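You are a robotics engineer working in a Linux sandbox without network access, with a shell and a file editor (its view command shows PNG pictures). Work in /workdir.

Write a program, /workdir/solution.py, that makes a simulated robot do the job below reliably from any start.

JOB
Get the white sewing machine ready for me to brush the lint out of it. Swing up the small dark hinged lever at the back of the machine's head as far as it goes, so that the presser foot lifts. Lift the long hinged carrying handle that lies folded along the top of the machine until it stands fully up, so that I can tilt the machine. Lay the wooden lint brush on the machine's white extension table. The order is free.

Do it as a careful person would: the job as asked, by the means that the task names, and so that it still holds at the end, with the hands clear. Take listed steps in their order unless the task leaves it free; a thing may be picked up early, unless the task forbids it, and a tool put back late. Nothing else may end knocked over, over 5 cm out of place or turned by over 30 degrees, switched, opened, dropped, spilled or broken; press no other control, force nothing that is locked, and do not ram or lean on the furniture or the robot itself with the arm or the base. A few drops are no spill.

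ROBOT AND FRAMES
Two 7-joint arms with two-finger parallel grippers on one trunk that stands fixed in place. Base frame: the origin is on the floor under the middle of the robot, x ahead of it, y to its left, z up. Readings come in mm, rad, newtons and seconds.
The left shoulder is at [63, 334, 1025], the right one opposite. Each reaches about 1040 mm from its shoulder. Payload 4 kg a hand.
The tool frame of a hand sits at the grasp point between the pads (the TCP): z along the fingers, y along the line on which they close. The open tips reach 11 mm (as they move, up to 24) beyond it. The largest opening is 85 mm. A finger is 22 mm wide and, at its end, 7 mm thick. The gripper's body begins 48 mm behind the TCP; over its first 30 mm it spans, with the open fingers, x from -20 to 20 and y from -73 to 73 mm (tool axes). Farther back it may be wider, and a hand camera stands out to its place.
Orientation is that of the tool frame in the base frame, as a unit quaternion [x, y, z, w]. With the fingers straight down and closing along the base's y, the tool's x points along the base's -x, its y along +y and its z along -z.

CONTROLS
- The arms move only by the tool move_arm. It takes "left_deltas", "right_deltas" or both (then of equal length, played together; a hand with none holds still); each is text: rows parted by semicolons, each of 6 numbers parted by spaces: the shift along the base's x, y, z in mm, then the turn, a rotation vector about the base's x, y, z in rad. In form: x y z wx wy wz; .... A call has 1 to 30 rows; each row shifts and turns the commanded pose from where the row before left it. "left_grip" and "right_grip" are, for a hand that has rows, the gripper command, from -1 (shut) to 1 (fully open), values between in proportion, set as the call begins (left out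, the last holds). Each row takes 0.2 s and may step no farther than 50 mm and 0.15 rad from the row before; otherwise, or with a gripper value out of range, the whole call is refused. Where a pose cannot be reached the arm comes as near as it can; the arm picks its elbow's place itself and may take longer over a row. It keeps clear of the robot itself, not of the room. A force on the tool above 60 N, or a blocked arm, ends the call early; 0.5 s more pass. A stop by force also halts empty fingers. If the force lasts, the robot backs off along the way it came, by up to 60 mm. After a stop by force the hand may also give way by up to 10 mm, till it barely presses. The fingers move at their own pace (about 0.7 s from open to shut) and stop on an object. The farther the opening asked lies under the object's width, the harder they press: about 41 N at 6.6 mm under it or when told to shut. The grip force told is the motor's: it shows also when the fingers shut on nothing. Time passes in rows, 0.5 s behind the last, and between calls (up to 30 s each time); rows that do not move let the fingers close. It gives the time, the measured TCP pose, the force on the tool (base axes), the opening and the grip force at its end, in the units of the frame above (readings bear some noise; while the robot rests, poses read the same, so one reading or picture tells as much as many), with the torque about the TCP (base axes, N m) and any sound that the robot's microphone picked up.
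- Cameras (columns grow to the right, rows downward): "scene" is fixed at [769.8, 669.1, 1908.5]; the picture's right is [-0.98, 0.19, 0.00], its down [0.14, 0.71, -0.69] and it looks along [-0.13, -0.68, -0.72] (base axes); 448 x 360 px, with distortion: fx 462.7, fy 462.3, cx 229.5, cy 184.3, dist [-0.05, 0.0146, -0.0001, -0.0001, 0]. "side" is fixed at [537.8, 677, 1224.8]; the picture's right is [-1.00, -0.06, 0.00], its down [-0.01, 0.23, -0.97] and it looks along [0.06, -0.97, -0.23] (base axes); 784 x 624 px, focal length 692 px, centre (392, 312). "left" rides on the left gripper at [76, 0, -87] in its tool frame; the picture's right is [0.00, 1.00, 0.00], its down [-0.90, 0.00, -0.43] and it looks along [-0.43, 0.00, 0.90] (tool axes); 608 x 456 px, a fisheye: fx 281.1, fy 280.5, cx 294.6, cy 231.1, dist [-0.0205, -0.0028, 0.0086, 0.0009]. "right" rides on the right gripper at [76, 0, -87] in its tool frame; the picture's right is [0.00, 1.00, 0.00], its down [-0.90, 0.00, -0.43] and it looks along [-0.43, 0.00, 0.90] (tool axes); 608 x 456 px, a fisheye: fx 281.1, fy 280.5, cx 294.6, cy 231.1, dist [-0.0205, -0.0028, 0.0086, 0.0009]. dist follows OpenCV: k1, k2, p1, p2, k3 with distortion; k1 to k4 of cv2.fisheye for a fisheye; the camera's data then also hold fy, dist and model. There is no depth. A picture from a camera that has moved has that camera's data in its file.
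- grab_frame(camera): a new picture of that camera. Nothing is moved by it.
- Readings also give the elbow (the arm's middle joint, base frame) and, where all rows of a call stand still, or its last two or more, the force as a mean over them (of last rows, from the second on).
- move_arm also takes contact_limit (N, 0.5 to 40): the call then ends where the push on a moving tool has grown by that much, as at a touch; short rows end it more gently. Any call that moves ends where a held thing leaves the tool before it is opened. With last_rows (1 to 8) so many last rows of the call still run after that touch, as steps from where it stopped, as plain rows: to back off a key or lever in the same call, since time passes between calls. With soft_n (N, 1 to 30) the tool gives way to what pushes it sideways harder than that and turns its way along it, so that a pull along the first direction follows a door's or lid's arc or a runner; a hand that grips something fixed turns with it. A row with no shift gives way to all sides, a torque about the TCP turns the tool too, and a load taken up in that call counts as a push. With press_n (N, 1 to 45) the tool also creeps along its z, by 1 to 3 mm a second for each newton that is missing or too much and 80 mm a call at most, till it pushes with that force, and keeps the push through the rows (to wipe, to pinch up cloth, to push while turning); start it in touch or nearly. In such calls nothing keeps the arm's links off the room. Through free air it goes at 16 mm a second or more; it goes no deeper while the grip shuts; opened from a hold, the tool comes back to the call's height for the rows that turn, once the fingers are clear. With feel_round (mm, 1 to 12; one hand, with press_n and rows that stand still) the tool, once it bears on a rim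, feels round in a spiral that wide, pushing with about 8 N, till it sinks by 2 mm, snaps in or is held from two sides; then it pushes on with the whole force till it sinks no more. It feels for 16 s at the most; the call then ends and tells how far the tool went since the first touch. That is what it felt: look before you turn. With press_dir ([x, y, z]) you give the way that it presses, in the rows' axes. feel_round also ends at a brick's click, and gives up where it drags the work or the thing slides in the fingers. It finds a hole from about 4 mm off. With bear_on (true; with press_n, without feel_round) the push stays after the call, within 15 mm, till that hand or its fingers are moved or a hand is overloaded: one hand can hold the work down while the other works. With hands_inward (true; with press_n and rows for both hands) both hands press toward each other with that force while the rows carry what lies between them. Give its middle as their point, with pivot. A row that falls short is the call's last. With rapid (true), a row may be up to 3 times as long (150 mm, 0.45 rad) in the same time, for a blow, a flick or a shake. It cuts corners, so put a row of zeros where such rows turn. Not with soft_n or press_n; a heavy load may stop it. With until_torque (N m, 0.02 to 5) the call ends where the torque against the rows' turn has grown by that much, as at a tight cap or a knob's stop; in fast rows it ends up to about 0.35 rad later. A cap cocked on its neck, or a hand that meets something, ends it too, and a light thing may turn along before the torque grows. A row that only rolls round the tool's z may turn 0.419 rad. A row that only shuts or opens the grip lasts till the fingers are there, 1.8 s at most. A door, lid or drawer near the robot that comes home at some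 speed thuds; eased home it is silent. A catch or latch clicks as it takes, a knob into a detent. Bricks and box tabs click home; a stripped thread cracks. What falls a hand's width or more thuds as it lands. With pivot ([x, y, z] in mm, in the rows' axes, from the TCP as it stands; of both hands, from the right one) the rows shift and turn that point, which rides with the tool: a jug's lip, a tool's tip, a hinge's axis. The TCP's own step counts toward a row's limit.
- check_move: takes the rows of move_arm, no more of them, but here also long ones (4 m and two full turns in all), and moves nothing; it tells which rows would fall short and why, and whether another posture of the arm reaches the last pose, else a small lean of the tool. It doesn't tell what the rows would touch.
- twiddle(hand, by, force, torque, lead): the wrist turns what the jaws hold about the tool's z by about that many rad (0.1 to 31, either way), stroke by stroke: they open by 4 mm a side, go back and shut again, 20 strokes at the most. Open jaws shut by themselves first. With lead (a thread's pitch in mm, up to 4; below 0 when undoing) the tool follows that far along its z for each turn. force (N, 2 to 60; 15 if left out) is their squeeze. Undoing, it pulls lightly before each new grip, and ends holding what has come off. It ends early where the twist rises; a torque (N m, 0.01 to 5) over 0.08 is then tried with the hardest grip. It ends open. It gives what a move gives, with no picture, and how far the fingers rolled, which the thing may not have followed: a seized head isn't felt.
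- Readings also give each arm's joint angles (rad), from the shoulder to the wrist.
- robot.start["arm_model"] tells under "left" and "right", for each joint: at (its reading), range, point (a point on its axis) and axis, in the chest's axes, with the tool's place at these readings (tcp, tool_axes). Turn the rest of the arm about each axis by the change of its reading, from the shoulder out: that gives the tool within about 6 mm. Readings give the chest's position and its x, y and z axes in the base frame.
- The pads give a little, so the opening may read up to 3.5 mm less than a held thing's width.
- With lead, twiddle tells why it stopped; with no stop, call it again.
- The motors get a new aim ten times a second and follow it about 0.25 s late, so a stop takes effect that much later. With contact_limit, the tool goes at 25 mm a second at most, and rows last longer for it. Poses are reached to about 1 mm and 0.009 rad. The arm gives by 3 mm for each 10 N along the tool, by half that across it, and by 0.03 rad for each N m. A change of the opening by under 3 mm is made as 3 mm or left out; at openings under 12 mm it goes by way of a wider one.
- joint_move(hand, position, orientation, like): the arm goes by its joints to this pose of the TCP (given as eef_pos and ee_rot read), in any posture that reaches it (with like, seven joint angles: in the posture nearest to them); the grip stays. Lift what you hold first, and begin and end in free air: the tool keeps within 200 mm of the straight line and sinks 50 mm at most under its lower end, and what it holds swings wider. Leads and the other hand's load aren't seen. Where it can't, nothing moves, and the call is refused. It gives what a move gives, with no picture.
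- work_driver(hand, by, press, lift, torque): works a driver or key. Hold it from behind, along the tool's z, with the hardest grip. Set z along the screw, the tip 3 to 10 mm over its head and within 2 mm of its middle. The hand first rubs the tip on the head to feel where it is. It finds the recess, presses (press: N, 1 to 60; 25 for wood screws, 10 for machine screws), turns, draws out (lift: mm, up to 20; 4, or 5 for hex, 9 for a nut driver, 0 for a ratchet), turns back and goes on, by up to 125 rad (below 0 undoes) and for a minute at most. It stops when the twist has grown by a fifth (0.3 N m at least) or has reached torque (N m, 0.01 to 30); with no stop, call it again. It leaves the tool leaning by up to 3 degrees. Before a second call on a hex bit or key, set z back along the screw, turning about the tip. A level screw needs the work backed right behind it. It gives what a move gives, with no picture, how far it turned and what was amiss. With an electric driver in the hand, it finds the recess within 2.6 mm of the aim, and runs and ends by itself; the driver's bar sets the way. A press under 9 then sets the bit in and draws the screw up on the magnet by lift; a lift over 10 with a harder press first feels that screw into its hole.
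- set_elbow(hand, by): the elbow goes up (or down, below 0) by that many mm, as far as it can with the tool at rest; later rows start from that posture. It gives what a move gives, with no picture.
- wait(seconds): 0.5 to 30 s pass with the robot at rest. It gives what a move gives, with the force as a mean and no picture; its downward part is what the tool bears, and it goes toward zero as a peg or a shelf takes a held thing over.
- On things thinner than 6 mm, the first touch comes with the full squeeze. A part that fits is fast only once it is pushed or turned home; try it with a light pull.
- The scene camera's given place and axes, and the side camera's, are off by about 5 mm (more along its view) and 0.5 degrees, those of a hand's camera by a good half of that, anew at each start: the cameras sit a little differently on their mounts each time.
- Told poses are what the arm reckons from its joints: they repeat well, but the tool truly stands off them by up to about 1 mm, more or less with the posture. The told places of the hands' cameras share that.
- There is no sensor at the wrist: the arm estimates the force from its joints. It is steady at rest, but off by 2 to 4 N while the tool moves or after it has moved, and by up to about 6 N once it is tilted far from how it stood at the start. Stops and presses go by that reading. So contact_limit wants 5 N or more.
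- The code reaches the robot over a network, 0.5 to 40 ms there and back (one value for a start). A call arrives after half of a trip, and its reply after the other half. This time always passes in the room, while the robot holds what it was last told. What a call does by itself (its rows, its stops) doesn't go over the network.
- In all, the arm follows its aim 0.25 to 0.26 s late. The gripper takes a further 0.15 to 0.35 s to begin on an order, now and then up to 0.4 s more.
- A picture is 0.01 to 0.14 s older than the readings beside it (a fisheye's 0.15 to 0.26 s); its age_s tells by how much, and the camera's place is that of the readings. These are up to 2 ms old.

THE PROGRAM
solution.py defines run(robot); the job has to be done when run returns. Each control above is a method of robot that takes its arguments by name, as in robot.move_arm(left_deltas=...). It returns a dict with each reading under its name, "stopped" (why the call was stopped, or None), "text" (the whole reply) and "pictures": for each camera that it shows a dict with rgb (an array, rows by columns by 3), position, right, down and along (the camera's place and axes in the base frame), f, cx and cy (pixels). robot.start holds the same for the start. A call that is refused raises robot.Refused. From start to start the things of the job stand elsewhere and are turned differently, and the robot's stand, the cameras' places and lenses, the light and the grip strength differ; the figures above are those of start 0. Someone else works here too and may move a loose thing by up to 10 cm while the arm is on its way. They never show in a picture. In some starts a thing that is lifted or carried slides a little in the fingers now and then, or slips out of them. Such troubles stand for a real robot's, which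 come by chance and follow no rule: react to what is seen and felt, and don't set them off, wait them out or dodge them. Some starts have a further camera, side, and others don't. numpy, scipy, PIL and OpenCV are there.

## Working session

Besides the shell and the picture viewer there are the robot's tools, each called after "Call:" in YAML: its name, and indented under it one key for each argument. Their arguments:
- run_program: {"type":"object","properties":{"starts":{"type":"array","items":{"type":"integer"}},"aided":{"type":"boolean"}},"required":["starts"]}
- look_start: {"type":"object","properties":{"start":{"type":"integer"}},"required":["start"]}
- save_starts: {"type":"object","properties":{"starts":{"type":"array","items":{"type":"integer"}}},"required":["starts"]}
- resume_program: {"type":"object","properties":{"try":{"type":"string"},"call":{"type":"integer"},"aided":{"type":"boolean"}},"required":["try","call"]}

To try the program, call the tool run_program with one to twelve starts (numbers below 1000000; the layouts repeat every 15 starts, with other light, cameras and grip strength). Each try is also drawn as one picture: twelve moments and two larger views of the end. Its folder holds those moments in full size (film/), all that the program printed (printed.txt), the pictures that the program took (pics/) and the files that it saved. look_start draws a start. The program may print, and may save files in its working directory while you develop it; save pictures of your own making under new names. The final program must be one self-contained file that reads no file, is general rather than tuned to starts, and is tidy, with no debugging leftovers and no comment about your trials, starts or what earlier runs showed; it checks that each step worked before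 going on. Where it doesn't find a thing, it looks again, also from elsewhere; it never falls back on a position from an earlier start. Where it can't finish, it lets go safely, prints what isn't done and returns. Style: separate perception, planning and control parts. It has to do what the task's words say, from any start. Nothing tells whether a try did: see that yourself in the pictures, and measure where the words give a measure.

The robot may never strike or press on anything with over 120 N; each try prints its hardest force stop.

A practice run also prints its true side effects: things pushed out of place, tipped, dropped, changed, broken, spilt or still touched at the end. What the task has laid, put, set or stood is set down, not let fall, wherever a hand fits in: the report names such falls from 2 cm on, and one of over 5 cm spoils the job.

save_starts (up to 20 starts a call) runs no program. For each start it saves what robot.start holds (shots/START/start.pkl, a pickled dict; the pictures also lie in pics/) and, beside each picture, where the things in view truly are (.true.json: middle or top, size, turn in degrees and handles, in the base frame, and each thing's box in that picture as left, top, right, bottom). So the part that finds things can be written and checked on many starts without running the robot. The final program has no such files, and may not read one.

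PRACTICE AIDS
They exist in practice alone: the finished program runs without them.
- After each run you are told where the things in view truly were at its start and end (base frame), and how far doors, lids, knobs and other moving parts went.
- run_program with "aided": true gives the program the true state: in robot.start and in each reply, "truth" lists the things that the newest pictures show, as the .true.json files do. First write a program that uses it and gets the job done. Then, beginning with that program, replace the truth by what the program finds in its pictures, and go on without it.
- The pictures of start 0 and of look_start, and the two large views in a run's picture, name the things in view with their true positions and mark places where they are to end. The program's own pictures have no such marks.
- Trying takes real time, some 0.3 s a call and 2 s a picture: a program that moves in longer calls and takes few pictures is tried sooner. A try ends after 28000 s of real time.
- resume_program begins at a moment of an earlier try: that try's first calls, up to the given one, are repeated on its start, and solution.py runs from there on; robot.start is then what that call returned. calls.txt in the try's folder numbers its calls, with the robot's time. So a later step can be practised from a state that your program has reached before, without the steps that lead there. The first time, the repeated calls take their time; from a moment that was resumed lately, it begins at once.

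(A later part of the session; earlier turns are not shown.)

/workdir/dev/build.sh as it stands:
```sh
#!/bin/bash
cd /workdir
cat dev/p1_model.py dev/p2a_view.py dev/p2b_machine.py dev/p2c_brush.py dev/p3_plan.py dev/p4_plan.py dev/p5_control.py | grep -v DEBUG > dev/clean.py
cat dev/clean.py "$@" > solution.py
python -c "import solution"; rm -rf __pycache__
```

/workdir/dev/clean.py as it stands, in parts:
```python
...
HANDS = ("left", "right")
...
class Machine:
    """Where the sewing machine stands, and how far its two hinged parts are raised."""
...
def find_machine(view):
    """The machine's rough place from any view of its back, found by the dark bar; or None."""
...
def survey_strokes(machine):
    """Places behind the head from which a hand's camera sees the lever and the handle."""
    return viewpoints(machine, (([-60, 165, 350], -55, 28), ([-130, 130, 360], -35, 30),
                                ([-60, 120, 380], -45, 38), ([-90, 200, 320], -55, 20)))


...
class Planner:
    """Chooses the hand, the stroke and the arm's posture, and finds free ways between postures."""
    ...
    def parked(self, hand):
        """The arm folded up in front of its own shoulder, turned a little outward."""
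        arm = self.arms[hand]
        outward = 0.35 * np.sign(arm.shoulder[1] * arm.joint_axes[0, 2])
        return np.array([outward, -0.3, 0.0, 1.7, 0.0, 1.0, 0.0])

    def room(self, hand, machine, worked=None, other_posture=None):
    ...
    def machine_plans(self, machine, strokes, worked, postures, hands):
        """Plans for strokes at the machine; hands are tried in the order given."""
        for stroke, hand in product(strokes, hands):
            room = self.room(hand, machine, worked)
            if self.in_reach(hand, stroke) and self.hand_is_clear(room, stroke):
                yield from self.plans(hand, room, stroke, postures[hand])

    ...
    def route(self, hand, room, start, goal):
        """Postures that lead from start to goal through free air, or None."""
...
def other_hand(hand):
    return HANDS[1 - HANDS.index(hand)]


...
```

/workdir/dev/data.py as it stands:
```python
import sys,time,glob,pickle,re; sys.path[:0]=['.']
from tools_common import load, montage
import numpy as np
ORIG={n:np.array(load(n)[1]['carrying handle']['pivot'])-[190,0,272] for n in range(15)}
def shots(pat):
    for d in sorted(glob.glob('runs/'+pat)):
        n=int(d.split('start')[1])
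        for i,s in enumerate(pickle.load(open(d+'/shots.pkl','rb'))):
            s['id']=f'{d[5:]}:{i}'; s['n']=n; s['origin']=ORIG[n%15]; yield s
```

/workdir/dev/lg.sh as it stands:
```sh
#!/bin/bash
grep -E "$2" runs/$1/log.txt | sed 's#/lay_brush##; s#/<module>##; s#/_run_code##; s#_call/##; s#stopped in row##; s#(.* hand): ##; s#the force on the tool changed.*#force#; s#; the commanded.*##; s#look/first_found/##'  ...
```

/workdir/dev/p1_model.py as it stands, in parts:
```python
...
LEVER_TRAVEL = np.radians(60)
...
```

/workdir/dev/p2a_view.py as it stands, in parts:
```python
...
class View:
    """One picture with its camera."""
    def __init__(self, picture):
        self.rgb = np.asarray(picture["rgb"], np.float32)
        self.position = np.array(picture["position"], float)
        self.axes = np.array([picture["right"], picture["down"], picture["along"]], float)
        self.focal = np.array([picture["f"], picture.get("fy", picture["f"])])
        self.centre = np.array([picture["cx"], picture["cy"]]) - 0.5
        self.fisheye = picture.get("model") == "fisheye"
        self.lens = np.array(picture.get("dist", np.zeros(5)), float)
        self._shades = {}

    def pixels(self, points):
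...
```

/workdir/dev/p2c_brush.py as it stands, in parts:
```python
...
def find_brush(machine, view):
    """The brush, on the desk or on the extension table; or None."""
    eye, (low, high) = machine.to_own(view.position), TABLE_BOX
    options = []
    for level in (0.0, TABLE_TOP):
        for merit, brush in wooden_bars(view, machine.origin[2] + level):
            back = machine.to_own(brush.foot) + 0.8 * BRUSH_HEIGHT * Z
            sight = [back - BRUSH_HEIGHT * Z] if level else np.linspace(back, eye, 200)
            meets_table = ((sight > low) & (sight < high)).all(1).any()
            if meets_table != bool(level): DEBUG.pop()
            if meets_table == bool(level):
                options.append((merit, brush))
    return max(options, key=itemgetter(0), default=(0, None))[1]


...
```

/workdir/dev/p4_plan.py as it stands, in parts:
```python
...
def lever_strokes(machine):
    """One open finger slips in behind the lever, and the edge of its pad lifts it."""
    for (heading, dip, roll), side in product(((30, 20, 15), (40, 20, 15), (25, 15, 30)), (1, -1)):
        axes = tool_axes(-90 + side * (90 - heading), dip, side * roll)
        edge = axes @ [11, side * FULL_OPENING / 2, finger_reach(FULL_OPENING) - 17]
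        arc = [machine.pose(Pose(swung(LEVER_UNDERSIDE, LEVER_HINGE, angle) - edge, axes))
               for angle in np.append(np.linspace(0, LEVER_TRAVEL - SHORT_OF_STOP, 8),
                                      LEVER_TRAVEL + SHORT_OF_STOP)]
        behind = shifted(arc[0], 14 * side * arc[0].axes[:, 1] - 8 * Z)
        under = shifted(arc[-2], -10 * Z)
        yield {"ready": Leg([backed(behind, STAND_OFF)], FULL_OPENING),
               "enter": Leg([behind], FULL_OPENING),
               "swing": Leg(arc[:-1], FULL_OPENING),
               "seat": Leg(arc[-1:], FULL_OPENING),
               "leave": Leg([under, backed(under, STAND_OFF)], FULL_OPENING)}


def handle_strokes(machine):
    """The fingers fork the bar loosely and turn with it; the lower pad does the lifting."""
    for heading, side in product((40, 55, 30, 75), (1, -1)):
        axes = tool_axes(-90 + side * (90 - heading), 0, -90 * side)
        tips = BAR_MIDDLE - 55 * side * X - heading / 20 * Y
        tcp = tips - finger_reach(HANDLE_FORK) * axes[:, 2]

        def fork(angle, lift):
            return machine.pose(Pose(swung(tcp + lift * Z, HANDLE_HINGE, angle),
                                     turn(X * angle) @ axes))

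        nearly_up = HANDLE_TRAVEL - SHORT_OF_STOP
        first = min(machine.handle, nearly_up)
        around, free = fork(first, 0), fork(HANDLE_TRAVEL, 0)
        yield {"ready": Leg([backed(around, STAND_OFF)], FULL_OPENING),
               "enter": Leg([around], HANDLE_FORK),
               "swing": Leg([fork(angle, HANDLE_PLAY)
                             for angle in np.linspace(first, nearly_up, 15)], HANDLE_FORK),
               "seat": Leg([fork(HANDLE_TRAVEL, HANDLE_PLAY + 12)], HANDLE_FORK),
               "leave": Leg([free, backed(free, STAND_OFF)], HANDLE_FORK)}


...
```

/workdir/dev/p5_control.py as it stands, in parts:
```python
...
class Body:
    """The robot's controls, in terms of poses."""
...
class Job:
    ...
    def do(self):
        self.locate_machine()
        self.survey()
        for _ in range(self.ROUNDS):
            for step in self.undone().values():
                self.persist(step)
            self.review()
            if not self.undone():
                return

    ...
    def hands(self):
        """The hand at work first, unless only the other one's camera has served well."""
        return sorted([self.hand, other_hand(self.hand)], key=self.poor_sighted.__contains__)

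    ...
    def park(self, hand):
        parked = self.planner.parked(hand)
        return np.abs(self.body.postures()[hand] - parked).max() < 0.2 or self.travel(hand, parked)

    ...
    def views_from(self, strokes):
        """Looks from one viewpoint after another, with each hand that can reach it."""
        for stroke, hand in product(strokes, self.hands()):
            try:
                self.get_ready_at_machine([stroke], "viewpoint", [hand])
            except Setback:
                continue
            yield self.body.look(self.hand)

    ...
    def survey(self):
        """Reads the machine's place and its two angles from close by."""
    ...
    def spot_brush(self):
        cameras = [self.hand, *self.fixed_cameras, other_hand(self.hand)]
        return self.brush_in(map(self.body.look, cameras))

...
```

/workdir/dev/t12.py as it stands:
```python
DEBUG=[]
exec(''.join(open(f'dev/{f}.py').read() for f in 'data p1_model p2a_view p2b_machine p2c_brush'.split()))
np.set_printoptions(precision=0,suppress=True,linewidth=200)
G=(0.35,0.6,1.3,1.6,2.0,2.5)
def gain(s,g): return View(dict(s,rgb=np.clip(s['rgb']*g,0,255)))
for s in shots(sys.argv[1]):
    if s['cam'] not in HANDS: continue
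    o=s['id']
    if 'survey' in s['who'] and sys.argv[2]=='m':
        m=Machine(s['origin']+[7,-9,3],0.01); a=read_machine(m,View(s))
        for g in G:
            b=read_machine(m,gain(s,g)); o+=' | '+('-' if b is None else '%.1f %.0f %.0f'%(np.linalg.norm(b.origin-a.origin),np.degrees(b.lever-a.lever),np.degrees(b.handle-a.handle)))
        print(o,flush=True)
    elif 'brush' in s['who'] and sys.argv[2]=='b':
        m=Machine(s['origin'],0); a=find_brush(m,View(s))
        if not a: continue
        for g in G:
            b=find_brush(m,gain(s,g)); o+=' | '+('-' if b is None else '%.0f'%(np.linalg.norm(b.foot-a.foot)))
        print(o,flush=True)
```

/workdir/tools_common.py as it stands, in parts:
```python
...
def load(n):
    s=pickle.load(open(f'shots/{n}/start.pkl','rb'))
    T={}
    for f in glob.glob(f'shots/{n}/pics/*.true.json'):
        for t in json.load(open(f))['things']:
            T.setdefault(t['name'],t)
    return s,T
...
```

```bash
cd /workdir && python - <<'EOF'
def sub(f,a,b):
    s=open(f).read(); assert s.count(a)==1,(f,a,s.count(a)); open(f,'w').write(s.replace(a,b))
sub('dev/p2a_view.py','''        self._shades = {}
''','''        self.washed_out = np.mean(self.rgb.min(2) > 245) > 0.3
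        self._shades = {}
''')
sub('dev/p2c_brush.py','''    eye, (low, high) = machine''','''    if view.washed_out:
        return None
    eye, (low, high) = machine''')
EOF
python dev/t12.py '008_start1[01][690]' b | cut -c10- | grep -E '[0-9]{3} *(\||$)'; echo checked
cat > dev/p8_wash.py <<'EOF'

# ---------------- development only: one hand camera washed out
_look=Body.look
def _washed(self,camera):
    if camera in HANDS: self.reading=self.robot.wait(seconds=0.5)
    p=self.robot.grab_frame(camera=camera)["pictures"][camera]
    bad='left' if self.robot.start['left_eef_pos'][1]>70 else 'right'
    return View(dict(p,rgb=np.clip(p['rgb']*3.0,0,255)) if camera==bad else p)
Body.look=_washed
EOF
dev/build.sh dev/p8_wash.py dev/p9_debug.py
```

```text
checked
```

Call:
run_program:
  starts: [8,13,16]

```text
start 8: the program ran to its end; ended at 202 s after 87 calls; force stops 0; side effects: none; picture: runs/010_start8/film.png
truly, at the start (base frame, mm): presser foot lever middle [594.0, -126.0, 904.0], turned to 0.5 degrees (shut 0.0, open 60.0); carrying handle middle [792.0, -103.0, 1022.0], turned to -0.0 degrees (shut 0.0, open 88.0); lint brush middle [600.0, 45.0, 763.0], turned -37.0 degrees; extension table top top [450.0, -190.0, 830.0], turned 180.0 degrees; start-stop key middle [555.0, -215.0, 1041.0], slid to -0.0 (shut 0.0, open 2.0); foot pressure wheel middle [537.0, -152.0, 993.0], turned to 0.0 degrees (shut 0.0, open 90.0); thread tension knob middle [649.0, -200.0, 1044.0], turned to 60.0 degrees (shut 0.0, open 120.0); needle bar middle [581.0, -192.0, 880.0], slid to 0.0 (shut 0.0, open 27.0); speed slider middle [699.0, -254.0, 968.0], slid to 0.0 (shut 0.0, open 80.0); presser foot middle [582.0, -177.0, 860.0],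 slid to 0.1 (shut 0.0, open 9.0); extension table middle [582.0, -191.0, 790.0], turned 180.0 degrees; upper mermaid body piece middle [578.0, -244.0, 831.0], its own corners [[594.0, -182.0, 831.0], [562.0, -182.0, 831.0], [564.0, -301.0, 831.0], [601.0, -288.0, 831.0]], 100% lying open; presser foot sole middle [582.0, -190.0, 832.0], slid to 1.8 (shut 0.0, open 2.0)
truly, at the end (base frame, mm): presser foot lever middle [594.0, -100.0, 940.0], turned to 59.6 degrees (shut 0.0, open 60.0); carrying handle middle [792.0, -148.0, 1069.0], turned to 88.0 degrees (shut 0.0, open 88.0); lint brush middle [436.0, -179.0, 843.0], turned -63.0 degrees; extension table top top [450.0, -190.0, 830.0], turned 180.0 degrees; foot pressure wheel middle [537.0, -152.0, 993.0], turned to 0.0 degrees (shut 0.0, open 90.0); start-stop key middle [555.0, -215.0, 1041.0], slid to -0.0 (shut 0.0, open 2.0); thread tension knob middle [649.0, -200.0, 1044.0], turned to 60.0 degrees (shut 0.0, open 120.0); spool cap middle [793.0, -132.0, 1039.0], turned 91.0 degrees; presser foot middle [582.0, -177.0, 868.0], slid to 8.9 (shut 0.0, open 9.0); needle bar middle [581.0, -192.0, 879.0], slid to 0.7 (shut 0.0, open 27.0); reverse key middle [610.0, -248.0, 955.0], slid to -0.0 (shut 0.0, open 2.0); peach thread spool middle [828.0, -132.0, 1038.0], turned 90.0 degrees; presser foot sole middle [582.0, -190.0, 841.0], slid to 2.1 (shut 0.0, open 2.0); speed slider middle [699.0, -254.0, 968.0], slid to 0.0 (shut 0.0, open 80.0); extension table middle [582.0, -191.0, 790.0], turned 180.0 degrees; sewing machine middle [735.0, -170.0, 906.0], turned 180.0 degrees
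truly, parts that move: presser foot lever turns from 0 (shut) to 60 (open) degrees: 0.5 at the start, 0.5 to 60 on the way, 59.6 at the end; carrying handle turns from 0 (shut) to 88 (open) degrees: -0 at the start, -0 to 88 on the way, 88 at the end; start-stop key slides from 0 (shut) to 2 (open) mm: -0 at the start, -0 to -0 on the way, -0 at the end; foot pressure wheel turns from 0 (shut) to 90 (open) degrees: 0 at the start, 0 to 0 on the way, 0 at the end; thread tension knob turns from 0 (shut) to 120 (open) degrees: 60 at the start, 60 to 60 on the way, 60 at the end; needle bar slides from 0 (shut) to 27 (open) mm: 0 at the start, 0 to 0.7 on the way, 0.7 at the end; speed slider slides from 0 (shut) to 80 (open) mm: 0 at the start, 0 to 0 on the way, 0 at the end; presser foot slides from 0 (shut) to 9 (open) mm: 0.1 at the start, 0.1 to 9 on the way, 8.9 at the end

start 13: the program ran to its end; ended at 207 s after 87 calls; force stops 0; side effects: none; picture: runs/010_start13/film.png
truly, at the start (base frame, mm): presser foot lever middle [594.0, -326.0, 904.0], turned to 0.5 degrees (shut 0.0, open 60.0); carrying handle middle [792.0, -303.0, 1022.0], turned to -0.0 degrees (shut 0.0, open 88.0); lint brush middle [818.0, -150.0, 763.0], turned -149.0 degrees; extension table top top [450.0, -390.0, 830.0], turned 180.0 degrees; start-stop key middle [555.0, -415.0, 1041.0], slid to -0.0 (shut 0.0, open 2.0); foot pressure wheel middle [537.0, -352.0, 993.0], turned to 0.0 degrees (shut 0.0, open 90.0); thread tension knob middle [649.0, -400.0, 1044.0], turned to 60.0 degrees (shut 0.0, open 120.0)
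truly, at the end (base frame, mm): presser foot lever middle [594.0, -300.0, 940.0], turned to 59.6 degrees (shut 0.0, open 60.0); carrying handle middle [792.0, -348.0, 1069.0], turned to 88.0 degrees (shut 0.0, open 88.0); lint brush middle [436.0, -377.0, 843.0], turned -170.0 degrees; extension table top top [450.0, -390.0, 830.0], turned 180.0 degrees; foot pressure wheel middle [537.0, -352.0, 993.0], turned to 0.0 degrees (shut 0.0, open 90.0); start-stop key middle [555.0, -415.0, 1041.0], slid to -0.0 (shut 0.0, open 2.0); thread tension knob middle [649.0, -400.0, 1044.0], turned to 60.0 degrees (shut 0.0, open 120.0); spool cap middle [793.0, -332.0, 1039.0], turned 90.0 degrees; presser foot middle [582.0, -377.0, 868.0], slid to 8.9 (shut 0.0, open 9.0); needle bar middle [581.0, -392.0, 880.0], slid to 0.7 (shut 0.0, open 27.0); peach thread spool middle [828.0, -332.0, 1038.0], turned 90.0 degrees; presser foot sole middle [582.0, -390.0, 841.0], slid to 2.1 (shut 0.0, open 2.0); speed slider middle [699.0, -454.0, 968.0], slid to 0.0 (shut 0.0, open 80.0); extension table middle [582.0, -391.0, 790.0], turned 180.0 degrees; sewing machine middle [735.0, -370.0, 906.0], turned 180.0 degrees; upper mermaid body piece middle [578.0, -444.0, 831.0], its own corners [[594.0, -382.0, 831.0], [562.0, -382.0, 831.0], [564.0, -501.0, 831.0], [601.0, -488.0, 831.0]], 100% lying open
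truly, parts that move: presser foot lever turns from 0 (shut) to 60 (open) degrees: 0.5 at the start, 0.5 to 60 on the way, 59.6 at the end; carrying handle turns from 0 (shut) to 88 (open) degrees: -0 at the start, -0 to 88 on the way, 88 at the end; start-stop key slides from 0 (shut) to 2 (open) mm: -0 at the start, -0 to -0 on the way, -0 at the end; foot pressure wheel turns from 0 (shut) to 90 (open) degrees: 0 at the start, 0 to 0 on the way, 0 at the end; thread tension knob turns from 0 (shut) to 120 (open) degrees: 60 at the start, 60 to 60 on the way, 60 at the end; needle bar slides from 0 (shut) to 27 (open) mm: 0 at the start, 0 to 0.7 on the way, 0.7 at the end; presser foot slides from 0 (shut) to 9 (open) mm: 0.1 at the start, 0.1 to 9 on the way, 8.9 at the end; presser foot sole slides from 0 (shut) to 2 (open) mm: 1.8 at the start, 1.8 to 2.1 on the way, 2.1 at the end

start 16: the program ran to its end; ended at 258 s after 117 calls; force stops 0; side effects: none; picture: runs/010_start16/film.png
truly, at the start (base frame, mm): presser foot lever middle [744.0, -176.0, 904.0], turned to 0.5 degrees (shut 0.0, open 60.0); carrying handle middle [942.0, -153.0, 1022.0], turned to -0.0 degrees (shut 0.0, open 88.0); lint brush middle [1011.0, 38.0, 763.0], turned 164.0 degrees; extension table top top [600.0, -240.0, 830.0], turned 180.0 degrees; foot pressure wheel middle [687.0, -202.0, 993.0], turned to 0.0 degrees (shut 0.0, open 90.0); start-stop key middle [705.0, -265.0, 1041.0], slid to -0.0 (shut 0.0, open 2.0)
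truly, at the end (base frame, mm): presser foot lever middle [744.0, -150.0, 940.0], turned to 59.6 degrees (shut 0.0, open 60.0); carrying handle middle [942.0, -198.0, 1069.0], turned to 88.0 degrees (shut 0.0, open 88.0); lint brush middle [584.0, -229.0, 843.0], turned 135.0 degrees; extension table top top [600.0, -240.0, 830.0], turned 180.0 degrees; foot pressure wheel middle [687.0, -202.0, 993.0], turned to 0.0 degrees (shut 0.0, open 90.0); start-stop key middle [705.0, -265.0, 1041.0], slid to -0.0 (shut 0.0, open 2.0); thread tension knob middle [799.0, -250.0, 1044.0], turned to 60.0 degrees (shut 0.0, open 120.0); needle bar middle [731.0, -242.0, 880.0], slid to 0.7 (shut 0.0, open 27.0); presser foot middle [732.0, -227.0, 868.0], slid to 8.9 (shut 0.0, open 9.0); presser foot sole middle [732.0, -240.0, 841.0], slid to 2.1 (shut 0.0, open 2.0); extension table middle [732.0, -241.0, 790.0], turned 180.0 degrees; spool cap middle [943.0, -182.0, 1039.0], turned 90.0 degrees; upper mermaid body piece middle [728.0, -294.0, 831.0], its own corners [[744.0, -232.0, 831.0], [712.0, -232.0, 831.0], [714.0, -351.0, 831.0], [751.0, -338.0, 831.0]], 100% lying open; peach thread spool middle [978.0, -182.0, 1038.0], turned 91.0 degrees; sewing machine middle [885.0, -220.0, 906.0], turned 180.0 degrees; teal tail piece middle [744.0, 163.0, 750.0], its own corners [[772.0, 275.0, 750.0], [689.0, 263.0, 750.0], [739.0, 58.0, 750.0], [796.0, 66.0, 750.0]], 100% lying open
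truly, parts that move: presser foot lever turns from 0 (shut) to 60 (open) degrees: 0.5 at the start, 0.5 to 60 on the way, 59.6 at the end; carrying handle turns from 0 (shut) to 88 (open) degrees: -0 at the start, -0 to 88 on the way, 88 at the end; foot pressure wheel turns from 0 (shut) to 90 (open) degrees: 0 at the start, 0 to 0 on the way, 0 at the end; start-stop key slides from 0 (shut) to 2 (open) mm: -0 at the start, -0 to -0 on the way, -0 at the end; thread tension knob turns from 0 (shut) to 120 (open) degrees: 60 at the start, 60 to 60 on the way, 60 at the end; needle bar slides from 0 (shut) to 27 (open) mm: 0 at the start, 0 to 0.7 on the way, 0.7 at the end; presser foot slides from 0 (shut) to 9 (open) mm: 0.1 at the start, 0.1 to 9 on the way, 8.9 at the end; presser foot sole slides from 0 (shut) to 2 (open) mm: 1.8 at the start, 1.8 to 2.1 on the way, 2.1 at the end
```

```bash
cd /workdir && for r in 010_start8 010_start13 010_start16; do echo == $r; dev/lg.sh $r 'shot|peak|grip/pick' | cut -c1-90 | sed 's#_run_module_as_main##; s#look/##' | paste -sd'|' | fold -w 2000; done
```

```text
== 010_start8
1 shot 0 scene _washed/spot_machine/locate_machine|10 shot 1 right _washed/views_from/survey|11 shot 2 scene _washed/spot_machine/survey|18 shot 3 left _washed/views_from/survey|22 shot 4 left _washed/swing_up/raise_lever|32 shot 5 left _washed/views_from/survey/swing_up/raise_lever|35 shot 6 left _washed/swing_up/raise_handle|47 shot 7 left _washed/views_from/survey/swing_up/raise_handle|49 shot 8 left _washed/brush_in/spot_brush|50 shot 9 scene _washed/brush_in/spot_brush|56 shot 10 right _washed/brush_at_hand/look_closer|62 shot 11 left _washed/views_from/brush_in/search_brush/look_closer|66 shot 12 left _washed/brush_at_hand/still_lies/pick_brush|68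 160.6 left grip/pick_brush [597.4, 45.0, 780.9] F [0.9, -0.3, 0.5] w 22.1   |80 shot 13 left _washed/brush_in/spot_brush|84 shot 14 left _washed/views_from/survey/review|86 shot 15 left _washed/brush_in/spot_brush/review|87 shot 16 scene _washed/brush_in/spot_brush/review|peak 5.2
== 010_start13
1 shot 0 scene _washed/spot_machine/locate_machine|9 shot 1 right _washed/views_from/survey|10 shot 2 scene _washed/spot_machine/survey|16 shot 3 left _washed/views_from/survey|20 shot 4 left _washed/swing_up/raise_lever|29 shot 5 left _washed/views_from/survey/swing_up/raise_lever|44 shot 6 left _washed/views_from/survey/swing_up/raise_handle|46 shot 7 left _washed/brush_in/spot_brush|47 shot 8 scene _washed/brush_in/spot_brush|52 shot 9 right _washed/brush_at_hand/look_closer|58 shot 10 left _washed/views_from/brush_in/search_brush/look_closer|65 shot 11 right _washed/brush_at_hand/still_lies/pick_brush|67 162.5 right grip/pick_brush [814.1, -149.4, 780.8] F [-1.0, -0.7, 1.6] w 21.8   |79 shot 12 right _washed/brush_in/spot_brush|80 shot 13 scene _washed/brush_in/spot_brush|84 shot 14 left _washed/views_from/survey/review|86 shot 15 left _washed/brush_in/spot_brush/review|87 shot 16 scene _washed/brush_in/spot_brush/review|peak 3.5
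== 010_start16
1 shot 0 scene _washed/spot_machine/locate_machine|8 shot 1 left _washed/views_from/survey|9 shot 2 scene _washed/spot_machine/survey|15 shot 3 right _washed/views_from/survey|18 shot 4 right _washed/swing_up/raise_lever|30 shot 5 left _washed/views_from/survey/swing_up/raise_lever|31 shot 6 scene _washed/spot_machine/survey/swing_up/raise_lever|36 shot 7 right _washed/views_from/survey/swing_up/raise_lever|40 shot 8 right _washed/swing_up/raise_handle|51 shot 9 left _washed/views_from/survey/swing_up/raise_handle|52 shot 10 scene _washed/spot_machine/survey/swing_up/raise_handle|57 shot 11 right _washed/views_from/survey/swing_up/raise_handle|59 shot 12 right _washed/brush_in/spot_brush|65 shot 13 left _washed/brush_at_hand/look_closer|71 shot 14 right _washed/views_from/brush_in/search_brush/look_closer|78 shot 15 left _washed/brush_at_hand/still_lies/pick_brush|80 186.0 left grip/pick_brush [994.2, 38.6, 783.6] F [-2.6, -0.9, -0.3] w 21.9   |93 shot 16 left _washed/brush_in/spot_brush|94 shot 17 scene _washed/brush_in/spot_brush|95 shot 18 side _washed/brush_in/spot_brush|97 shot 19 right _washed/brush_in/spot_brush|100 shot 20 left _washed/views_from/survey/review|101 shot 21 scene _washed/spot_machine/survey/review|102 shot 22 side _washed/spot_machine/survey/review|104 shot 23 right _washed/spot_machine/survey/review|106 shot 24 left _washed/spot_machine/survey/review|111 shot 25 right _washed/views_from/survey/review|113 shot 26 right _washed/brush_in/spot_brush/review|114 shot 27 scene _washed/brush_in/spot_brush/review|115 shot 28 side _washed/brush_in/spot_brush/review|117 shot 29 left _washed/brush_in/spot_brush/review|peak 6.0
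```

View /workdir/runs/010_start16/film.png

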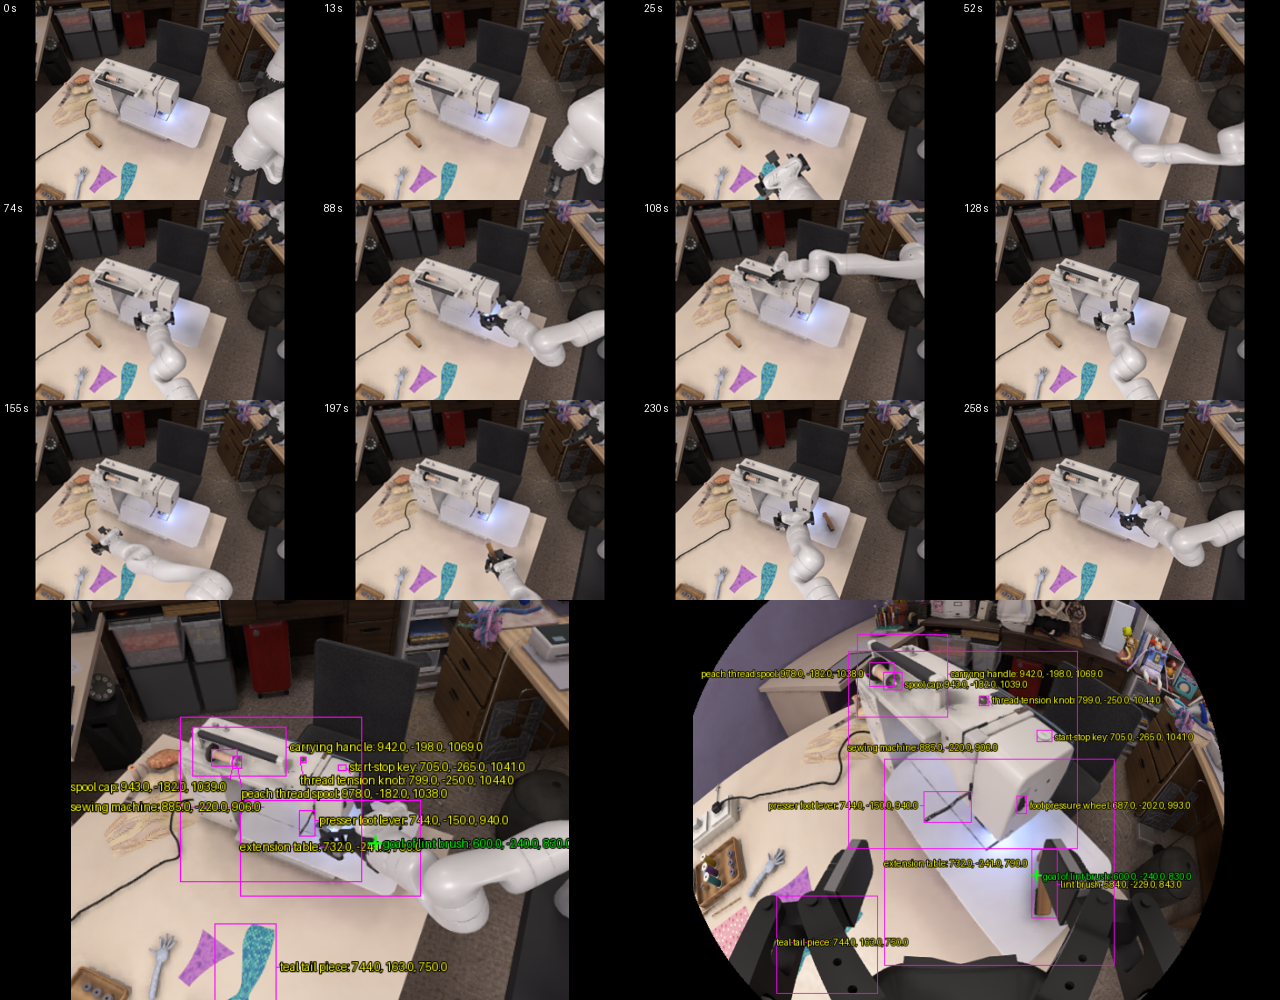

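```bash
cd /workdir && python - <<'EOF'
def sub(f,a,b):
    s=open(f).read(); assert s.count(a)==1,(f,a,s.count(a)); open(f,'w').write(s.replace(a,b))
f='dev/p5_control.py'
sub(f,'''        self.survey()
        brush = self.spot_brush()
''','''        self.survey()
        self.park(self.hand)
        brush = self.spot_brush()
''')
sub(f,'''        for stroke, hand in product(strokes, self.hands()):
''','''        for stroke, hand in sorted(product(strokes, self.hands()),
                                   key=lambda option: option[1] in self.poor_sighted):
''')
EOF
cat dev/t8.py dev/t9.py
```

```text
DEBUG=[]
exec(''.join(open(f'dev/{f}.py').read() for f in 'data p1_model p2a_view p2b_machine'.split()))
np.set_printoptions(precision=2,suppress=True,linewidth=200)
import os
from multiprocessing import Pool
cv2.setNumThreads(1)
def one(n):
    s,T=load(n); o=ORIG[n%15]; out=[]
    for c in sys.argv[1].split(','):
        if c not in s['pictures']: continue
        find_machine(View(s['pictures'][c]))
        out+=[(n,c,bool(np.linalg.norm(m.origin-o)<45 and m.handle==0),round(float(sc),2),round(float(m.s),2),round(float(m.w),2),(m.origin-o)[:2].round().tolist(),round(np.degrees(m.yaw)),round(float(m.handle))) for sc,m in DEBUG]
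    return out
R=sum(Pool(2).map(one,sorted(map(int,os.listdir('shots')))[int(sys.argv[2]):int(sys.argv[3])]),[])
g=sorted([r for r in R if r[2] and r[1]=='scene'],key=lambda r:r[3]); print(len({r[0] for r in g}),np.abs([r[6] for r in g]).max(0),min(r[5] for r in g)); [print(r) for r in g[:7]]
print('bad'); [print(r) for r in sorted([r for r in R if not r[2]],key=lambda r:-r[3])[:10]]
DEBUG=[]
exec(''.join(open(f'dev/{f}.py').read() for f in 'data p1_model p2a_view p2b_machine p2c_brush'.split()))
np.set_printoptions(precision=2,suppress=True,linewidth=200)
from multiprocessing import Pool
cv2.setNumThreads(1)
J=[]
for n in range(40):
    s,T=load(n)
    for c,p in s['pictures'].items(): J.append((f'{n}',c,p,ORIG[n%15],T['lint brush']))
for s in shots('00[56]*'): J.append((s['id'],s['cam'] if s['cam'] not in HANDS else 'close' if ('pick_br' in s['who']) else 'hand',s,s['origin'],s['truth']['lint brush']))
def one(i):
    id,c,p,o,b=J[i]; DEBUG.clear(); r=find_brush(Machine(o,0),View(p))
    e=r and np.append((r.foot-b['centre'])[:2],[r.foot[2]-b['foot_top_z'][0],(np.degrees(r.yaw)-b['yaw']+90)%180-90])
    good=[d for m,d in DEBUG if np.linalg.norm(m-b['centre'])<40]; bad=[(m-o,d) for m,d in DEBUG if np.linalg.norm(m-b['centre'])>=40]
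    return id,c,e,good,bad
t=time.time(); R=Pool(2).map(one,range(len(J))); print((time.time()-t)/len(J)*2)
for c in sorted({r[1] for r in R}):
    rr=[r for r in R if r[1]==c]; ok=np.array([r[2] for r in rr if r[2] is not None and np.abs(r[2]).max()<45])
    print(c,len(rr),'ok',len(ok),'sd',ok.std(0),'max',np.abs(ok).max(0),'none',[r[0] for r in rr if r[2] is None] if c in('scene','close','left') else '')
    for r in rr:
        if r[2] is not None and np.abs(r[2]).max()>=45: print('  WRONG',r[0],r[2])
print(np.percentile(sum([r[3] for r in R],[]),[0,2,50,98,100],axis=0))
k=0
for r in R:
    for m,d in sorted(r[4],key=lambda x:-x[1][2])[:1]:
        k+=1
        if k<32: print(r[0],r[1],m.round(),d)
print(k)
```

Call:
save_starts:
  starts: [40,41,42,43,44,45,46,47,48,49,50,51,52,53,54,55,56,57,58,59]

```text
shots/40: start.pkl, pics/000_scene.true.json, pics/000_right.true.json, pics/000_left.true.json, pics/000_side.true.json
shots/41: start.pkl, pics/000_scene.true.json, pics/000_right.true.json, pics/000_left.true.json, pics/000_side.true.json
shots/42: start.pkl, pics/000_scene.true.json, pics/000_right.true.json, pics/000_left.true.json, pics/000_side.true.json
shots/43: start.pkl, pics/000_scene.true.json, pics/000_right.true.json, pics/000_left.true.json, pics/000_side.true.json
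shots/44: start.pkl, pics/000_scene.true.json, pics/000_right.true.json, pics/000_left.true.json, pics/000_side.true.json
shots/45: start.pkl, pics/000_scene.true.json, pics/000_right.true.json, pics/000_left.true.json, pics/000_side.true.json
shots/46: start.pkl, pics/000_scene.true.json, pics/000_right.true.json, pics/000_left.true.json, pics/000_side.true.json
shots/47: start.pkl, pics/000_scene.true.json, pics/000_right.true.json, pics/000_left.true.json, pics/000_side.true.json
shots/48: start.pkl, pics/000_scene.true.json, pics/000_right.true.json, pics/000_left.true.json, pics/000_side.true.json
shots/49: start.pkl, pics/000_scene.true.json, pics/000_right.true.json, pics/000_left.true.json, pics/000_side.true.json
shots/50: start.pkl, pics/000_scene.true.json, pics/000_right.true.json, pics/000_left.true.json, pics/000_side.true.json
shots/51: start.pkl, pics/000_scene.true.json, pics/000_right.true.json, pics/000_left.true.json, pics/000_side.true.json
shots/52: start.pkl, pics/000_scene.true.json, pics/000_right.true.json, pics/000_left.true.json, pics/000_side.true.json
shots/53: start.pkl, pics/000_scene.true.json, pics/000_right.true.json, pics/000_left.true.json, pics/000_side.true.json
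shots/54: start.pkl, pics/000_scene.true.json, pics/000_right.true.json, pics/000_left.true.json, pics/000_side.true.json
shots/55: start.pkl, pics/000_scene.true.json, pics/000_right.true.json, pics/000_left.true.json, pics/000_side.true.json
shots/56: start.pkl, pics/000_scene.true.json, pics/000_right.true.json, pics/000_left.true.json, pics/000_side.true.json
shots/57: start.pkl, pics/000_scene.true.json, pics/000_right.true.json, pics/000_left.true.json, pics/000_side.true.json
shots/58: start.pkl, pics/000_scene.true.json, pics/000_right.true.json, pics/000_left.true.json, pics/000_side.true.json
shots/59: start.pkl, pics/000_scene.true.json, pics/000_right.true.json, pics/000_left.true.json, pics/000_side.true.json
```

Call:
save_starts:
  starts: [60,61,62,63,64,65,66,67,68,69,70,71,72,73,74,75,76,77,78,79]

```text
shots/60: start.pkl, pics/000_scene.true.json, pics/000_right.true.json, pics/000_left.true.json, pics/000_side.true.json
shots/61: start.pkl, pics/000_scene.true.json, pics/000_right.true.json, pics/000_left.true.json, pics/000_side.true.json
shots/62: start.pkl, pics/000_scene.true.json, pics/000_right.true.json, pics/000_left.true.json, pics/000_side.true.json
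shots/63: start.pkl, pics/000_scene.true.json, pics/000_right.true.json, pics/000_left.true.json, pics/000_side.true.json
shots/64: start.pkl, pics/000_scene.true.json, pics/000_right.true.json, pics/000_left.true.json, pics/000_side.true.json
shots/65: start.pkl, pics/000_scene.true.json, pics/000_right.true.json, pics/000_left.true.json, pics/000_side.true.json
shots/66: start.pkl, pics/000_scene.true.json, pics/000_right.true.json, pics/000_left.true.json, pics/000_side.true.json
shots/67: start.pkl, pics/000_scene.true.json, pics/000_right.true.json, pics/000_left.true.json, pics/000_side.true.json
shots/68: start.pkl, pics/000_scene.true.json, pics/000_right.true.json, pics/000_left.true.json, pics/000_side.true.json
shots/69: start.pkl, pics/000_scene.true.json, pics/000_right.true.json, pics/000_left.true.json, pics/000_side.true.json
shots/70: start.pkl, pics/000_scene.true.json, pics/000_right.true.json, pics/000_left.true.json, pics/000_side.true.json
shots/71: start.pkl, pics/000_scene.true.json, pics/000_right.true.json, pics/000_left.true.json, pics/000_side.true.json
shots/72: start.pkl, pics/000_scene.true.json, pics/000_right.true.json, pics/000_left.true.json, pics/000_side.true.json
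shots/73: start.pkl, pics/000_scene.true.json, pics/000_right.true.json, pics/000_left.true.json, pics/000_side.true.json
shots/74: start.pkl, pics/000_scene.true.json, pics/000_right.true.json, pics/000_left.true.json, pics/000_side.true.json
shots/75: start.pkl, pics/000_scene.true.json, pics/000_right.true.json, pics/000_left.true.json, pics/000_side.true.json
shots/76: start.pkl, pics/000_scene.true.json, pics/000_right.true.json, pics/000_left.true.json, pics/000_side.true.json
shots/77: start.pkl, pics/000_scene.true.json, pics/000_right.true.json, pics/000_left.true.json, pics/000_side.true.json
shots/78: start.pkl, pics/000_scene.true.json, pics/000_right.true.json, pics/000_left.true.json, pics/000_side.true.json
shots/79: start.pkl, pics/000_scene.true.json, pics/000_right.true.json, pics/000_left.true.json, pics/000_side.true.json
```

Call:
save_starts:
  starts: [80,81,82,83,84,85,86,87,88,89,90,91,92,93,94,95,96,97,98,99]

```text
shots/80: start.pkl, pics/000_scene.true.json, pics/000_right.true.json, pics/000_left.true.json, pics/000_side.true.json
shots/81: start.pkl, pics/000_scene.true.json, pics/000_right.true.json, pics/000_left.true.json, pics/000_side.true.json
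shots/82: start.pkl, pics/000_scene.true.json, pics/000_right.true.json, pics/000_left.true.json, pics/000_side.true.json
shots/83: start.pkl, pics/000_scene.true.json, pics/000_right.true.json, pics/000_left.true.json, pics/000_side.true.json
shots/84: start.pkl, pics/000_scene.true.json, pics/000_right.true.json, pics/000_left.true.json, pics/000_side.true.json
shots/85: start.pkl, pics/000_scene.true.json, pics/000_right.true.json, pics/000_left.true.json, pics/000_side.true.json
shots/86: start.pkl, pics/000_scene.true.json, pics/000_right.true.json, pics/000_left.true.json, pics/000_side.true.json
shots/87: start.pkl, pics/000_scene.true.json, pics/000_right.true.json, pics/000_left.true.json, pics/000_side.true.json
shots/88: start.pkl, pics/000_scene.true.json, pics/000_right.true.json, pics/000_left.true.json, pics/000_side.true.json
shots/89: start.pkl, pics/000_scene.true.json, pics/000_right.true.json, pics/000_left.true.json, pics/000_side.true.json
shots/90: start.pkl, pics/000_scene.true.json, pics/000_right.true.json, pics/000_left.true.json, pics/000_side.true.json
shots/91: start.pkl, pics/000_scene.true.json, pics/000_right.true.json, pics/000_left.true.json, pics/000_side.true.json
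shots/92: start.pkl, pics/000_scene.true.json, pics/000_right.true.json, pics/000_left.true.json, pics/000_side.true.json
shots/93: start.pkl, pics/000_scene.true.json, pics/000_right.true.json, pics/000_left.true.json, pics/000_side.true.json
shots/94: start.pkl, pics/000_scene.true.json, pics/000_right.true.json, pics/000_left.true.json, pics/000_side.true.json
shots/95: start.pkl, pics/000_scene.true.json, pics/000_right.true.json, pics/000_left.true.json, pics/000_side.true.json
shots/96: start.pkl, pics/000_scene.true.json, pics/000_right.true.json, pics/000_left.true.json, pics/000_side.true.json
shots/97: start.pkl, pics/000_scene.true.json, pics/000_right.true.json, pics/000_left.true.json, pics/000_side.true.json
shots/98: start.pkl, pics/000_scene.true.json, pics/000_right.true.json, pics/000_left.true.json, pics/000_side.true.json
shots/99: start.pkl, pics/000_scene.true.json, pics/000_right.true.json, pics/000_left.true.json, pics/000_side.true.json
```

Call:
save_starts:
  starts: [900000,900001,900002,900003,900004,900005,900006,900007,900008,900009,900010,900011,900012,900013,900014,900015,900016,900017,900018,900019]

```text
shots/900000: start.pkl, pics/000_scene.true.json, pics/000_right.true.json, pics/000_left.true.json, pics/000_side.true.json
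shots/900001: start.pkl, pics/000_scene.true.json, pics/000_right.true.json, pics/000_left.true.json, pics/000_side.true.json
shots/900002: start.pkl, pics/000_scene.true.json, pics/000_right.true.json, pics/000_left.true.json, pics/000_side.true.json
shots/900003: start.pkl, pics/000_scene.true.json, pics/000_right.true.json, pics/000_left.true.json, pics/000_side.true.json
shots/900004: start.pkl, pics/000_scene.true.json, pics/000_right.true.json, pics/000_left.true.json, pics/000_side.true.json
shots/900005: start.pkl, pics/000_scene.true.json, pics/000_right.true.json, pics/000_left.true.json, pics/000_side.true.json
shots/900006: start.pkl, pics/000_scene.true.json, pics/000_right.true.json, pics/000_left.true.json, pics/000_side.true.json
shots/900007: start.pkl, pics/000_scene.true.json, pics/000_right.true.json, pics/000_left.true.json, pics/000_side.true.json
shots/900008: start.pkl, pics/000_scene.true.json, pics/000_right.true.json, pics/000_left.true.json, pics/000_side.true.json
shots/900009: start.pkl, pics/000_scene.true.json, pics/000_right.true.json, pics/000_left.true.json, pics/000_side.true.json
shots/900010: start.pkl, pics/000_scene.true.json, pics/000_right.true.json, pics/000_left.true.json, pics/000_side.true.json
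shots/900011: start.pkl, pics/000_scene.true.json, pics/000_right.true.json, pics/000_left.true.json, pics/000_side.true.json
shots/900012: start.pkl, pics/000_scene.true.json, pics/000_right.true.json, pics/000_left.true.json, pics/000_side.true.json
shots/900013: start.pkl, pics/000_scene.true.json, pics/000_right.true.json, pics/000_left.true.json, pics/000_side.true.json
shots/900014: start.pkl, pics/000_scene.true.json, pics/000_right.true.json, pics/000_left.true.json, pics/000_side.true.json
shots/900015: start.pkl, pics/000_scene.true.json, pics/000_right.true.json, pics/000_left.true.json, pics/000_side.true.json
shots/900016: start.pkl, pics/000_scene.true.json, pics/000_right.true.json, pics/000_left.true.json, pics/000_side.true.json
shots/900017: start.pkl, pics/000_scene.true.json, pics/000_right.true.json, pics/000_left.true.json, pics/000_side.true.json
shots/900018: start.pkl, pics/000_scene.true.json, pics/000_right.true.json, pics/000_left.true.json, pics/000_side.true.json
shots/900019: start.pkl, pics/000_scene.true.json, pics/000_right.true.json, pics/000_left.true.json, pics/000_side.true.json
```

```bash
cd /workdir && cat > dev/t13.py <<'EOF'
DEBUG=[]
exec(''.join(open(f'dev/{f}.py').read() for f in 'data p1_model p2a_view p2b_machine p2c_brush p3_plan p4_plan'.split()))
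np.set_printoptions(precision=0,suppress=True,linewidth=200)
import os
from multiprocessing import Pool
cv2.setNumThreads(1)
def palm(rgb): return np.median(rgb[415:440,260:340].mean(2))
def one(n):
    s,T=load(n); o=np.array(T['carrying handle']['pivot'])-[190,0,272]; P=s['pictures']
    m=find_machine(View(P['scene'])); sc=max([x for x,_ in DEBUG],default=0); DEBUG.clear()
    b=find_brush(Machine(o,0),View(P['scene']))
    note=''
    if m:
        pl=Planner(s); q={h:np.array(s[h+'_joint angles']) for h in HANDS}
        for h in HANDS:
            p=next(pl.machine_plans(m,survey_strokes(m),None,q,[h]),None); ot=other_hand(h)
            if not p: note+=f' no view {h}'; continue
            if pl.route(ot,pl.room(ot,m,None,q[h]),q[ot],pl.parked(ot)) is None: note+=f' no park {ot}'
            if pl.route(h,pl.room(h,m),q[h],p.posture) is None: note+=f' no route {h}'
    return (n,np.abs(o-ORIG[n%15]).max(),'side' in P,sc,999 if m is None else np.linalg.norm(m.origin-o),999 if b is None else np.linalg.norm((b.foot-T['lint brush']['centre'])[:2]),palm(P['left']['rgb']),palm(P['right']['rgb']),P['scene']['rgb'].mean(),{(c,p.get('model'),p['rgb'].shape) for c,p in P.items() if c!='side'},note)
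R=Pool(2).map(one,sorted(map(int,os.listdir('shots')))[int(sys.argv[1]):int(sys.argv[2])])
print(set.union(*[r[9] for r in R])); print(np.percentile(np.array([r[1:9] for r in R],float)*[1,1,100,1,1,1,1,1],[0,5,50,95,100],axis=0))
for r in R:
    if r[1]>1 or not r[2] or r[3]<.4 or r[4]>30 or r[5]>30 or max(r[6:8])>45 or r[10]: print(np.array(r[:9],float)*[1,1,1,100,1,1,1,1,1],r[10])
EOF
python dev/t13.py 40 200
```

```text
{('right', 'fisheye', (456, 608, 3)), ('scene', 'radial', (360, 448, 3)), ('left', 'fisheye', (456, 608, 3))}
[[  0.   1.  41.   0.   2.  11.  17.  84.]
 [  0.   1.  45.   3.   3.  21.  21.  97.]
 [  0.   1.  65.  10.   8.  27.  28. 112.]
 [  0.   1.  78.  19.  17.  33.  37. 131.]
 [  0.   1.  83.  27.  28.  58.  41. 137.]]
[ 71.   0.   1.  75.  13.  12.  58.  35. 118.] 
```

```bash
cd /workdir && python - <<'EOF'
import sys,os; sys.path[:0]=['.','dev']
from data import *
def palm(rgb): return np.median(rgb[415:440,260:340].mean(2))
for n in sorted(map(int,os.listdir('shots'))):
    P=load(n)[0]['pictures']; a=[palm(P[c]['rgb']) for c in('left','right')]
    if min(a)<20 or max(a)>38: print(n,a)
EOF
cat > dev/t14.py <<'EOF'
import sys,time; sys.path[:0]=['.']
from tools_common import load
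from multiprocessing import Pool
exec(open('dev/p1_model.py').read()+'Brush=namedtuple("Brush","foot yaw")\n'+open('dev/p3_plan.py').read()+open('dev/p4_plan.py').read())
s,T=load(0)
def one(a):
    x,y,yaw=a; m=Machine([x,y,750],np.radians(yaw)); P=Planner(s); q={h:P.parked(h) for h in HANDS}; o=''
    for name in ['survey','lever','handle']:
        ok=[h for h in HANDS if next(P.machine_plans(m,globals()[name+'_strokes'](m),name,q,[h]),None)]
        o+='b' if len(ok)==2 else ok[0][0] if ok else '#'
        if name=='lever': m.lever=LEVER_TRAVEL
    return o
with Pool(2) as p:
  for yaw in (0,-20,20):
    print('yaw',yaw)
    for x in range(450,901,50 if yaw==0 else 100): print(x,*p.map(one,[(x,y,yaw) for y in range(-600,101,50 if yaw==0 else 100)]),flush=True)
EOF
python dev/t14.py
```

```text
0 [np.float64(22.0), np.float64(38.333333333333336)]
8 [np.float64(27.333333333333332), np.float64(85.0)]
22 [np.float64(27.333333333333332), np.float64(42.333333333333336)]
51 [np.float64(24.333333333333332), np.float64(16.666666666666668)]
52 [np.float64(18.666666666666668), np.float64(18.0)]
71 [np.float64(58.0), np.float64(35.0)]
81 [np.float64(30.0), np.float64(40.666666666666664)]
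86 [np.float64(26.0), np.float64(39.666666666666664)]
97 [np.float64(11.0), np.float64(22.0)]
yaw 0
450 brr blr blr blr blr bbr bbb bbb bbb bbb bbb bbb llb llb l#b
500 b#r blr blr blr bbr bbr bbr bbb bbb brb brb brb brb l#b l#b
550 b#r blr blr bbr bbr bbr bbr bbb bbb brb brb brb brb brb lrl
600 b#r b#r bbr bbr bbr bbr bbr bbr bbb bbb bbb bbb brb lrb lrl
650 brr brr bbr bbr bbr bbr bbr bbr bbr bbb bbb bbb bbb lbl lll
700 brr brr brr bbr bbr bbr bbr bbr bbr bbr bbb bbb bbl lbl lll
750 brr brr brr brr bbr bbr bbr bbr bbr bbr bbr bbl lbl lll lll
800 brr brr brr brr brr bbr bbr bbr bbr bbr bb# bb# lll lll lll
850 rr# brr brr brr brr brr bbr bbr bbr bb# bb# ll# ll# ll# lll
900 rr# rr# br# br# brr brr br# bb# bb# bb# ll# ll# ll# ll# ll#
yaw -20
450 blr bbr bbr bbb bbb lrb l#b l#l
550 brr bbr bbr bbb bbb bbb lll lll
650 brr bbr bbr bbr bbb lbb lll lll
750 rrr brr bbr bbr lb# lll lll lll
850 rrr rrr br# lb# ll# ll# ll# lll
yaw 20
450 rrr brr bbr blr blb bbr bbb bll
550 brr brr blr blr bbr bbb bbr blb
650 b#r b#r blr bbr bbr bbb brb brb
750 brr brr bbr bbr bbr bbr bbb bbl
850 rr# brr brr bbr bbr bbr bb# bl#
```

```bash
cd /workdir && cat > /tmp/l.py <<'EOF'
import sys,time; sys.path[:0]=['.']
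from tools_common import load
from multiprocessing import Pool
src=open('dev/p4_plan.py').read().replace('((30, 20, 15), (40, 20, 15), (25, 15, 30))','LO').replace('(40, 55, 30, 75)','HO')
exec(open('dev/p1_model.py').read()+'Brush=namedtuple("Brush","foot yaw")\n'+open('dev/p3_plan.py').read()+src)
s,T=load(0); P=Planner(s); q={h:P.parked(h) for h in HANDS}
def f(name,cases):
    o=''
    for x,y,yaw in cases:
        m=Machine([x,y,750],np.radians(yaw)); ok=[h for h in HANDS if next(P.machine_plans(m,globals()[name+'_strokes'](m),name,q,[h]),None)]
        o+='b' if len(ok)==2 else ok[0][0] if ok else '#'
    return o
def one(l):
    global LO; LO=[l]
    return l,f('lever',[(550,-600,0),(600,-550,0),(500,50,0),(500,100,0),(650,-500,20),(450,0,-20),(650,-250,0)])
for r in Pool(2).map(one,list(product((15,25,40,55),(10,25,35),(0,15,30)))):
    if r[1][:-1]!='######': print(r)
for h in (15,20,25): HO=[h]; print(h,f('handle',[(800,-100,0),(800,-50,0),(850,-150,0),(750,-200,-20),(850,0,20),(650,-250,0)]))
EOF
python /tmp/l.py
```

```text
((25, 25, 15), '##r##rb')
((25, 25, 30), '##r##rb')
((40, 10, 15), '#b####b')
((40, 10, 30), '#b####b')
((40, 25, 0), '#r####b')
((40, 25, 15), '#r####b')
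((40, 25, 30), '#r####b')
((40, 35, 15), '#r##r#b')
((40, 35, 30), '#r##r#b')
((55, 10, 0), 'rbllblb')
((55, 10, 15), 'rbllblb')
((55, 10, 30), 'rbllblb')
((55, 25, 0), 'rbllblb')
((55, 25, 15), 'rrllblb')
((55, 25, 30), 'rrllblb')
((55, 35, 0), 'rrllrlb')
((55, 35, 15), 'rrllrlb')
((55, 35, 30), 'rrllrlb')
15 ######
20 ######
25 rlrrrr
```

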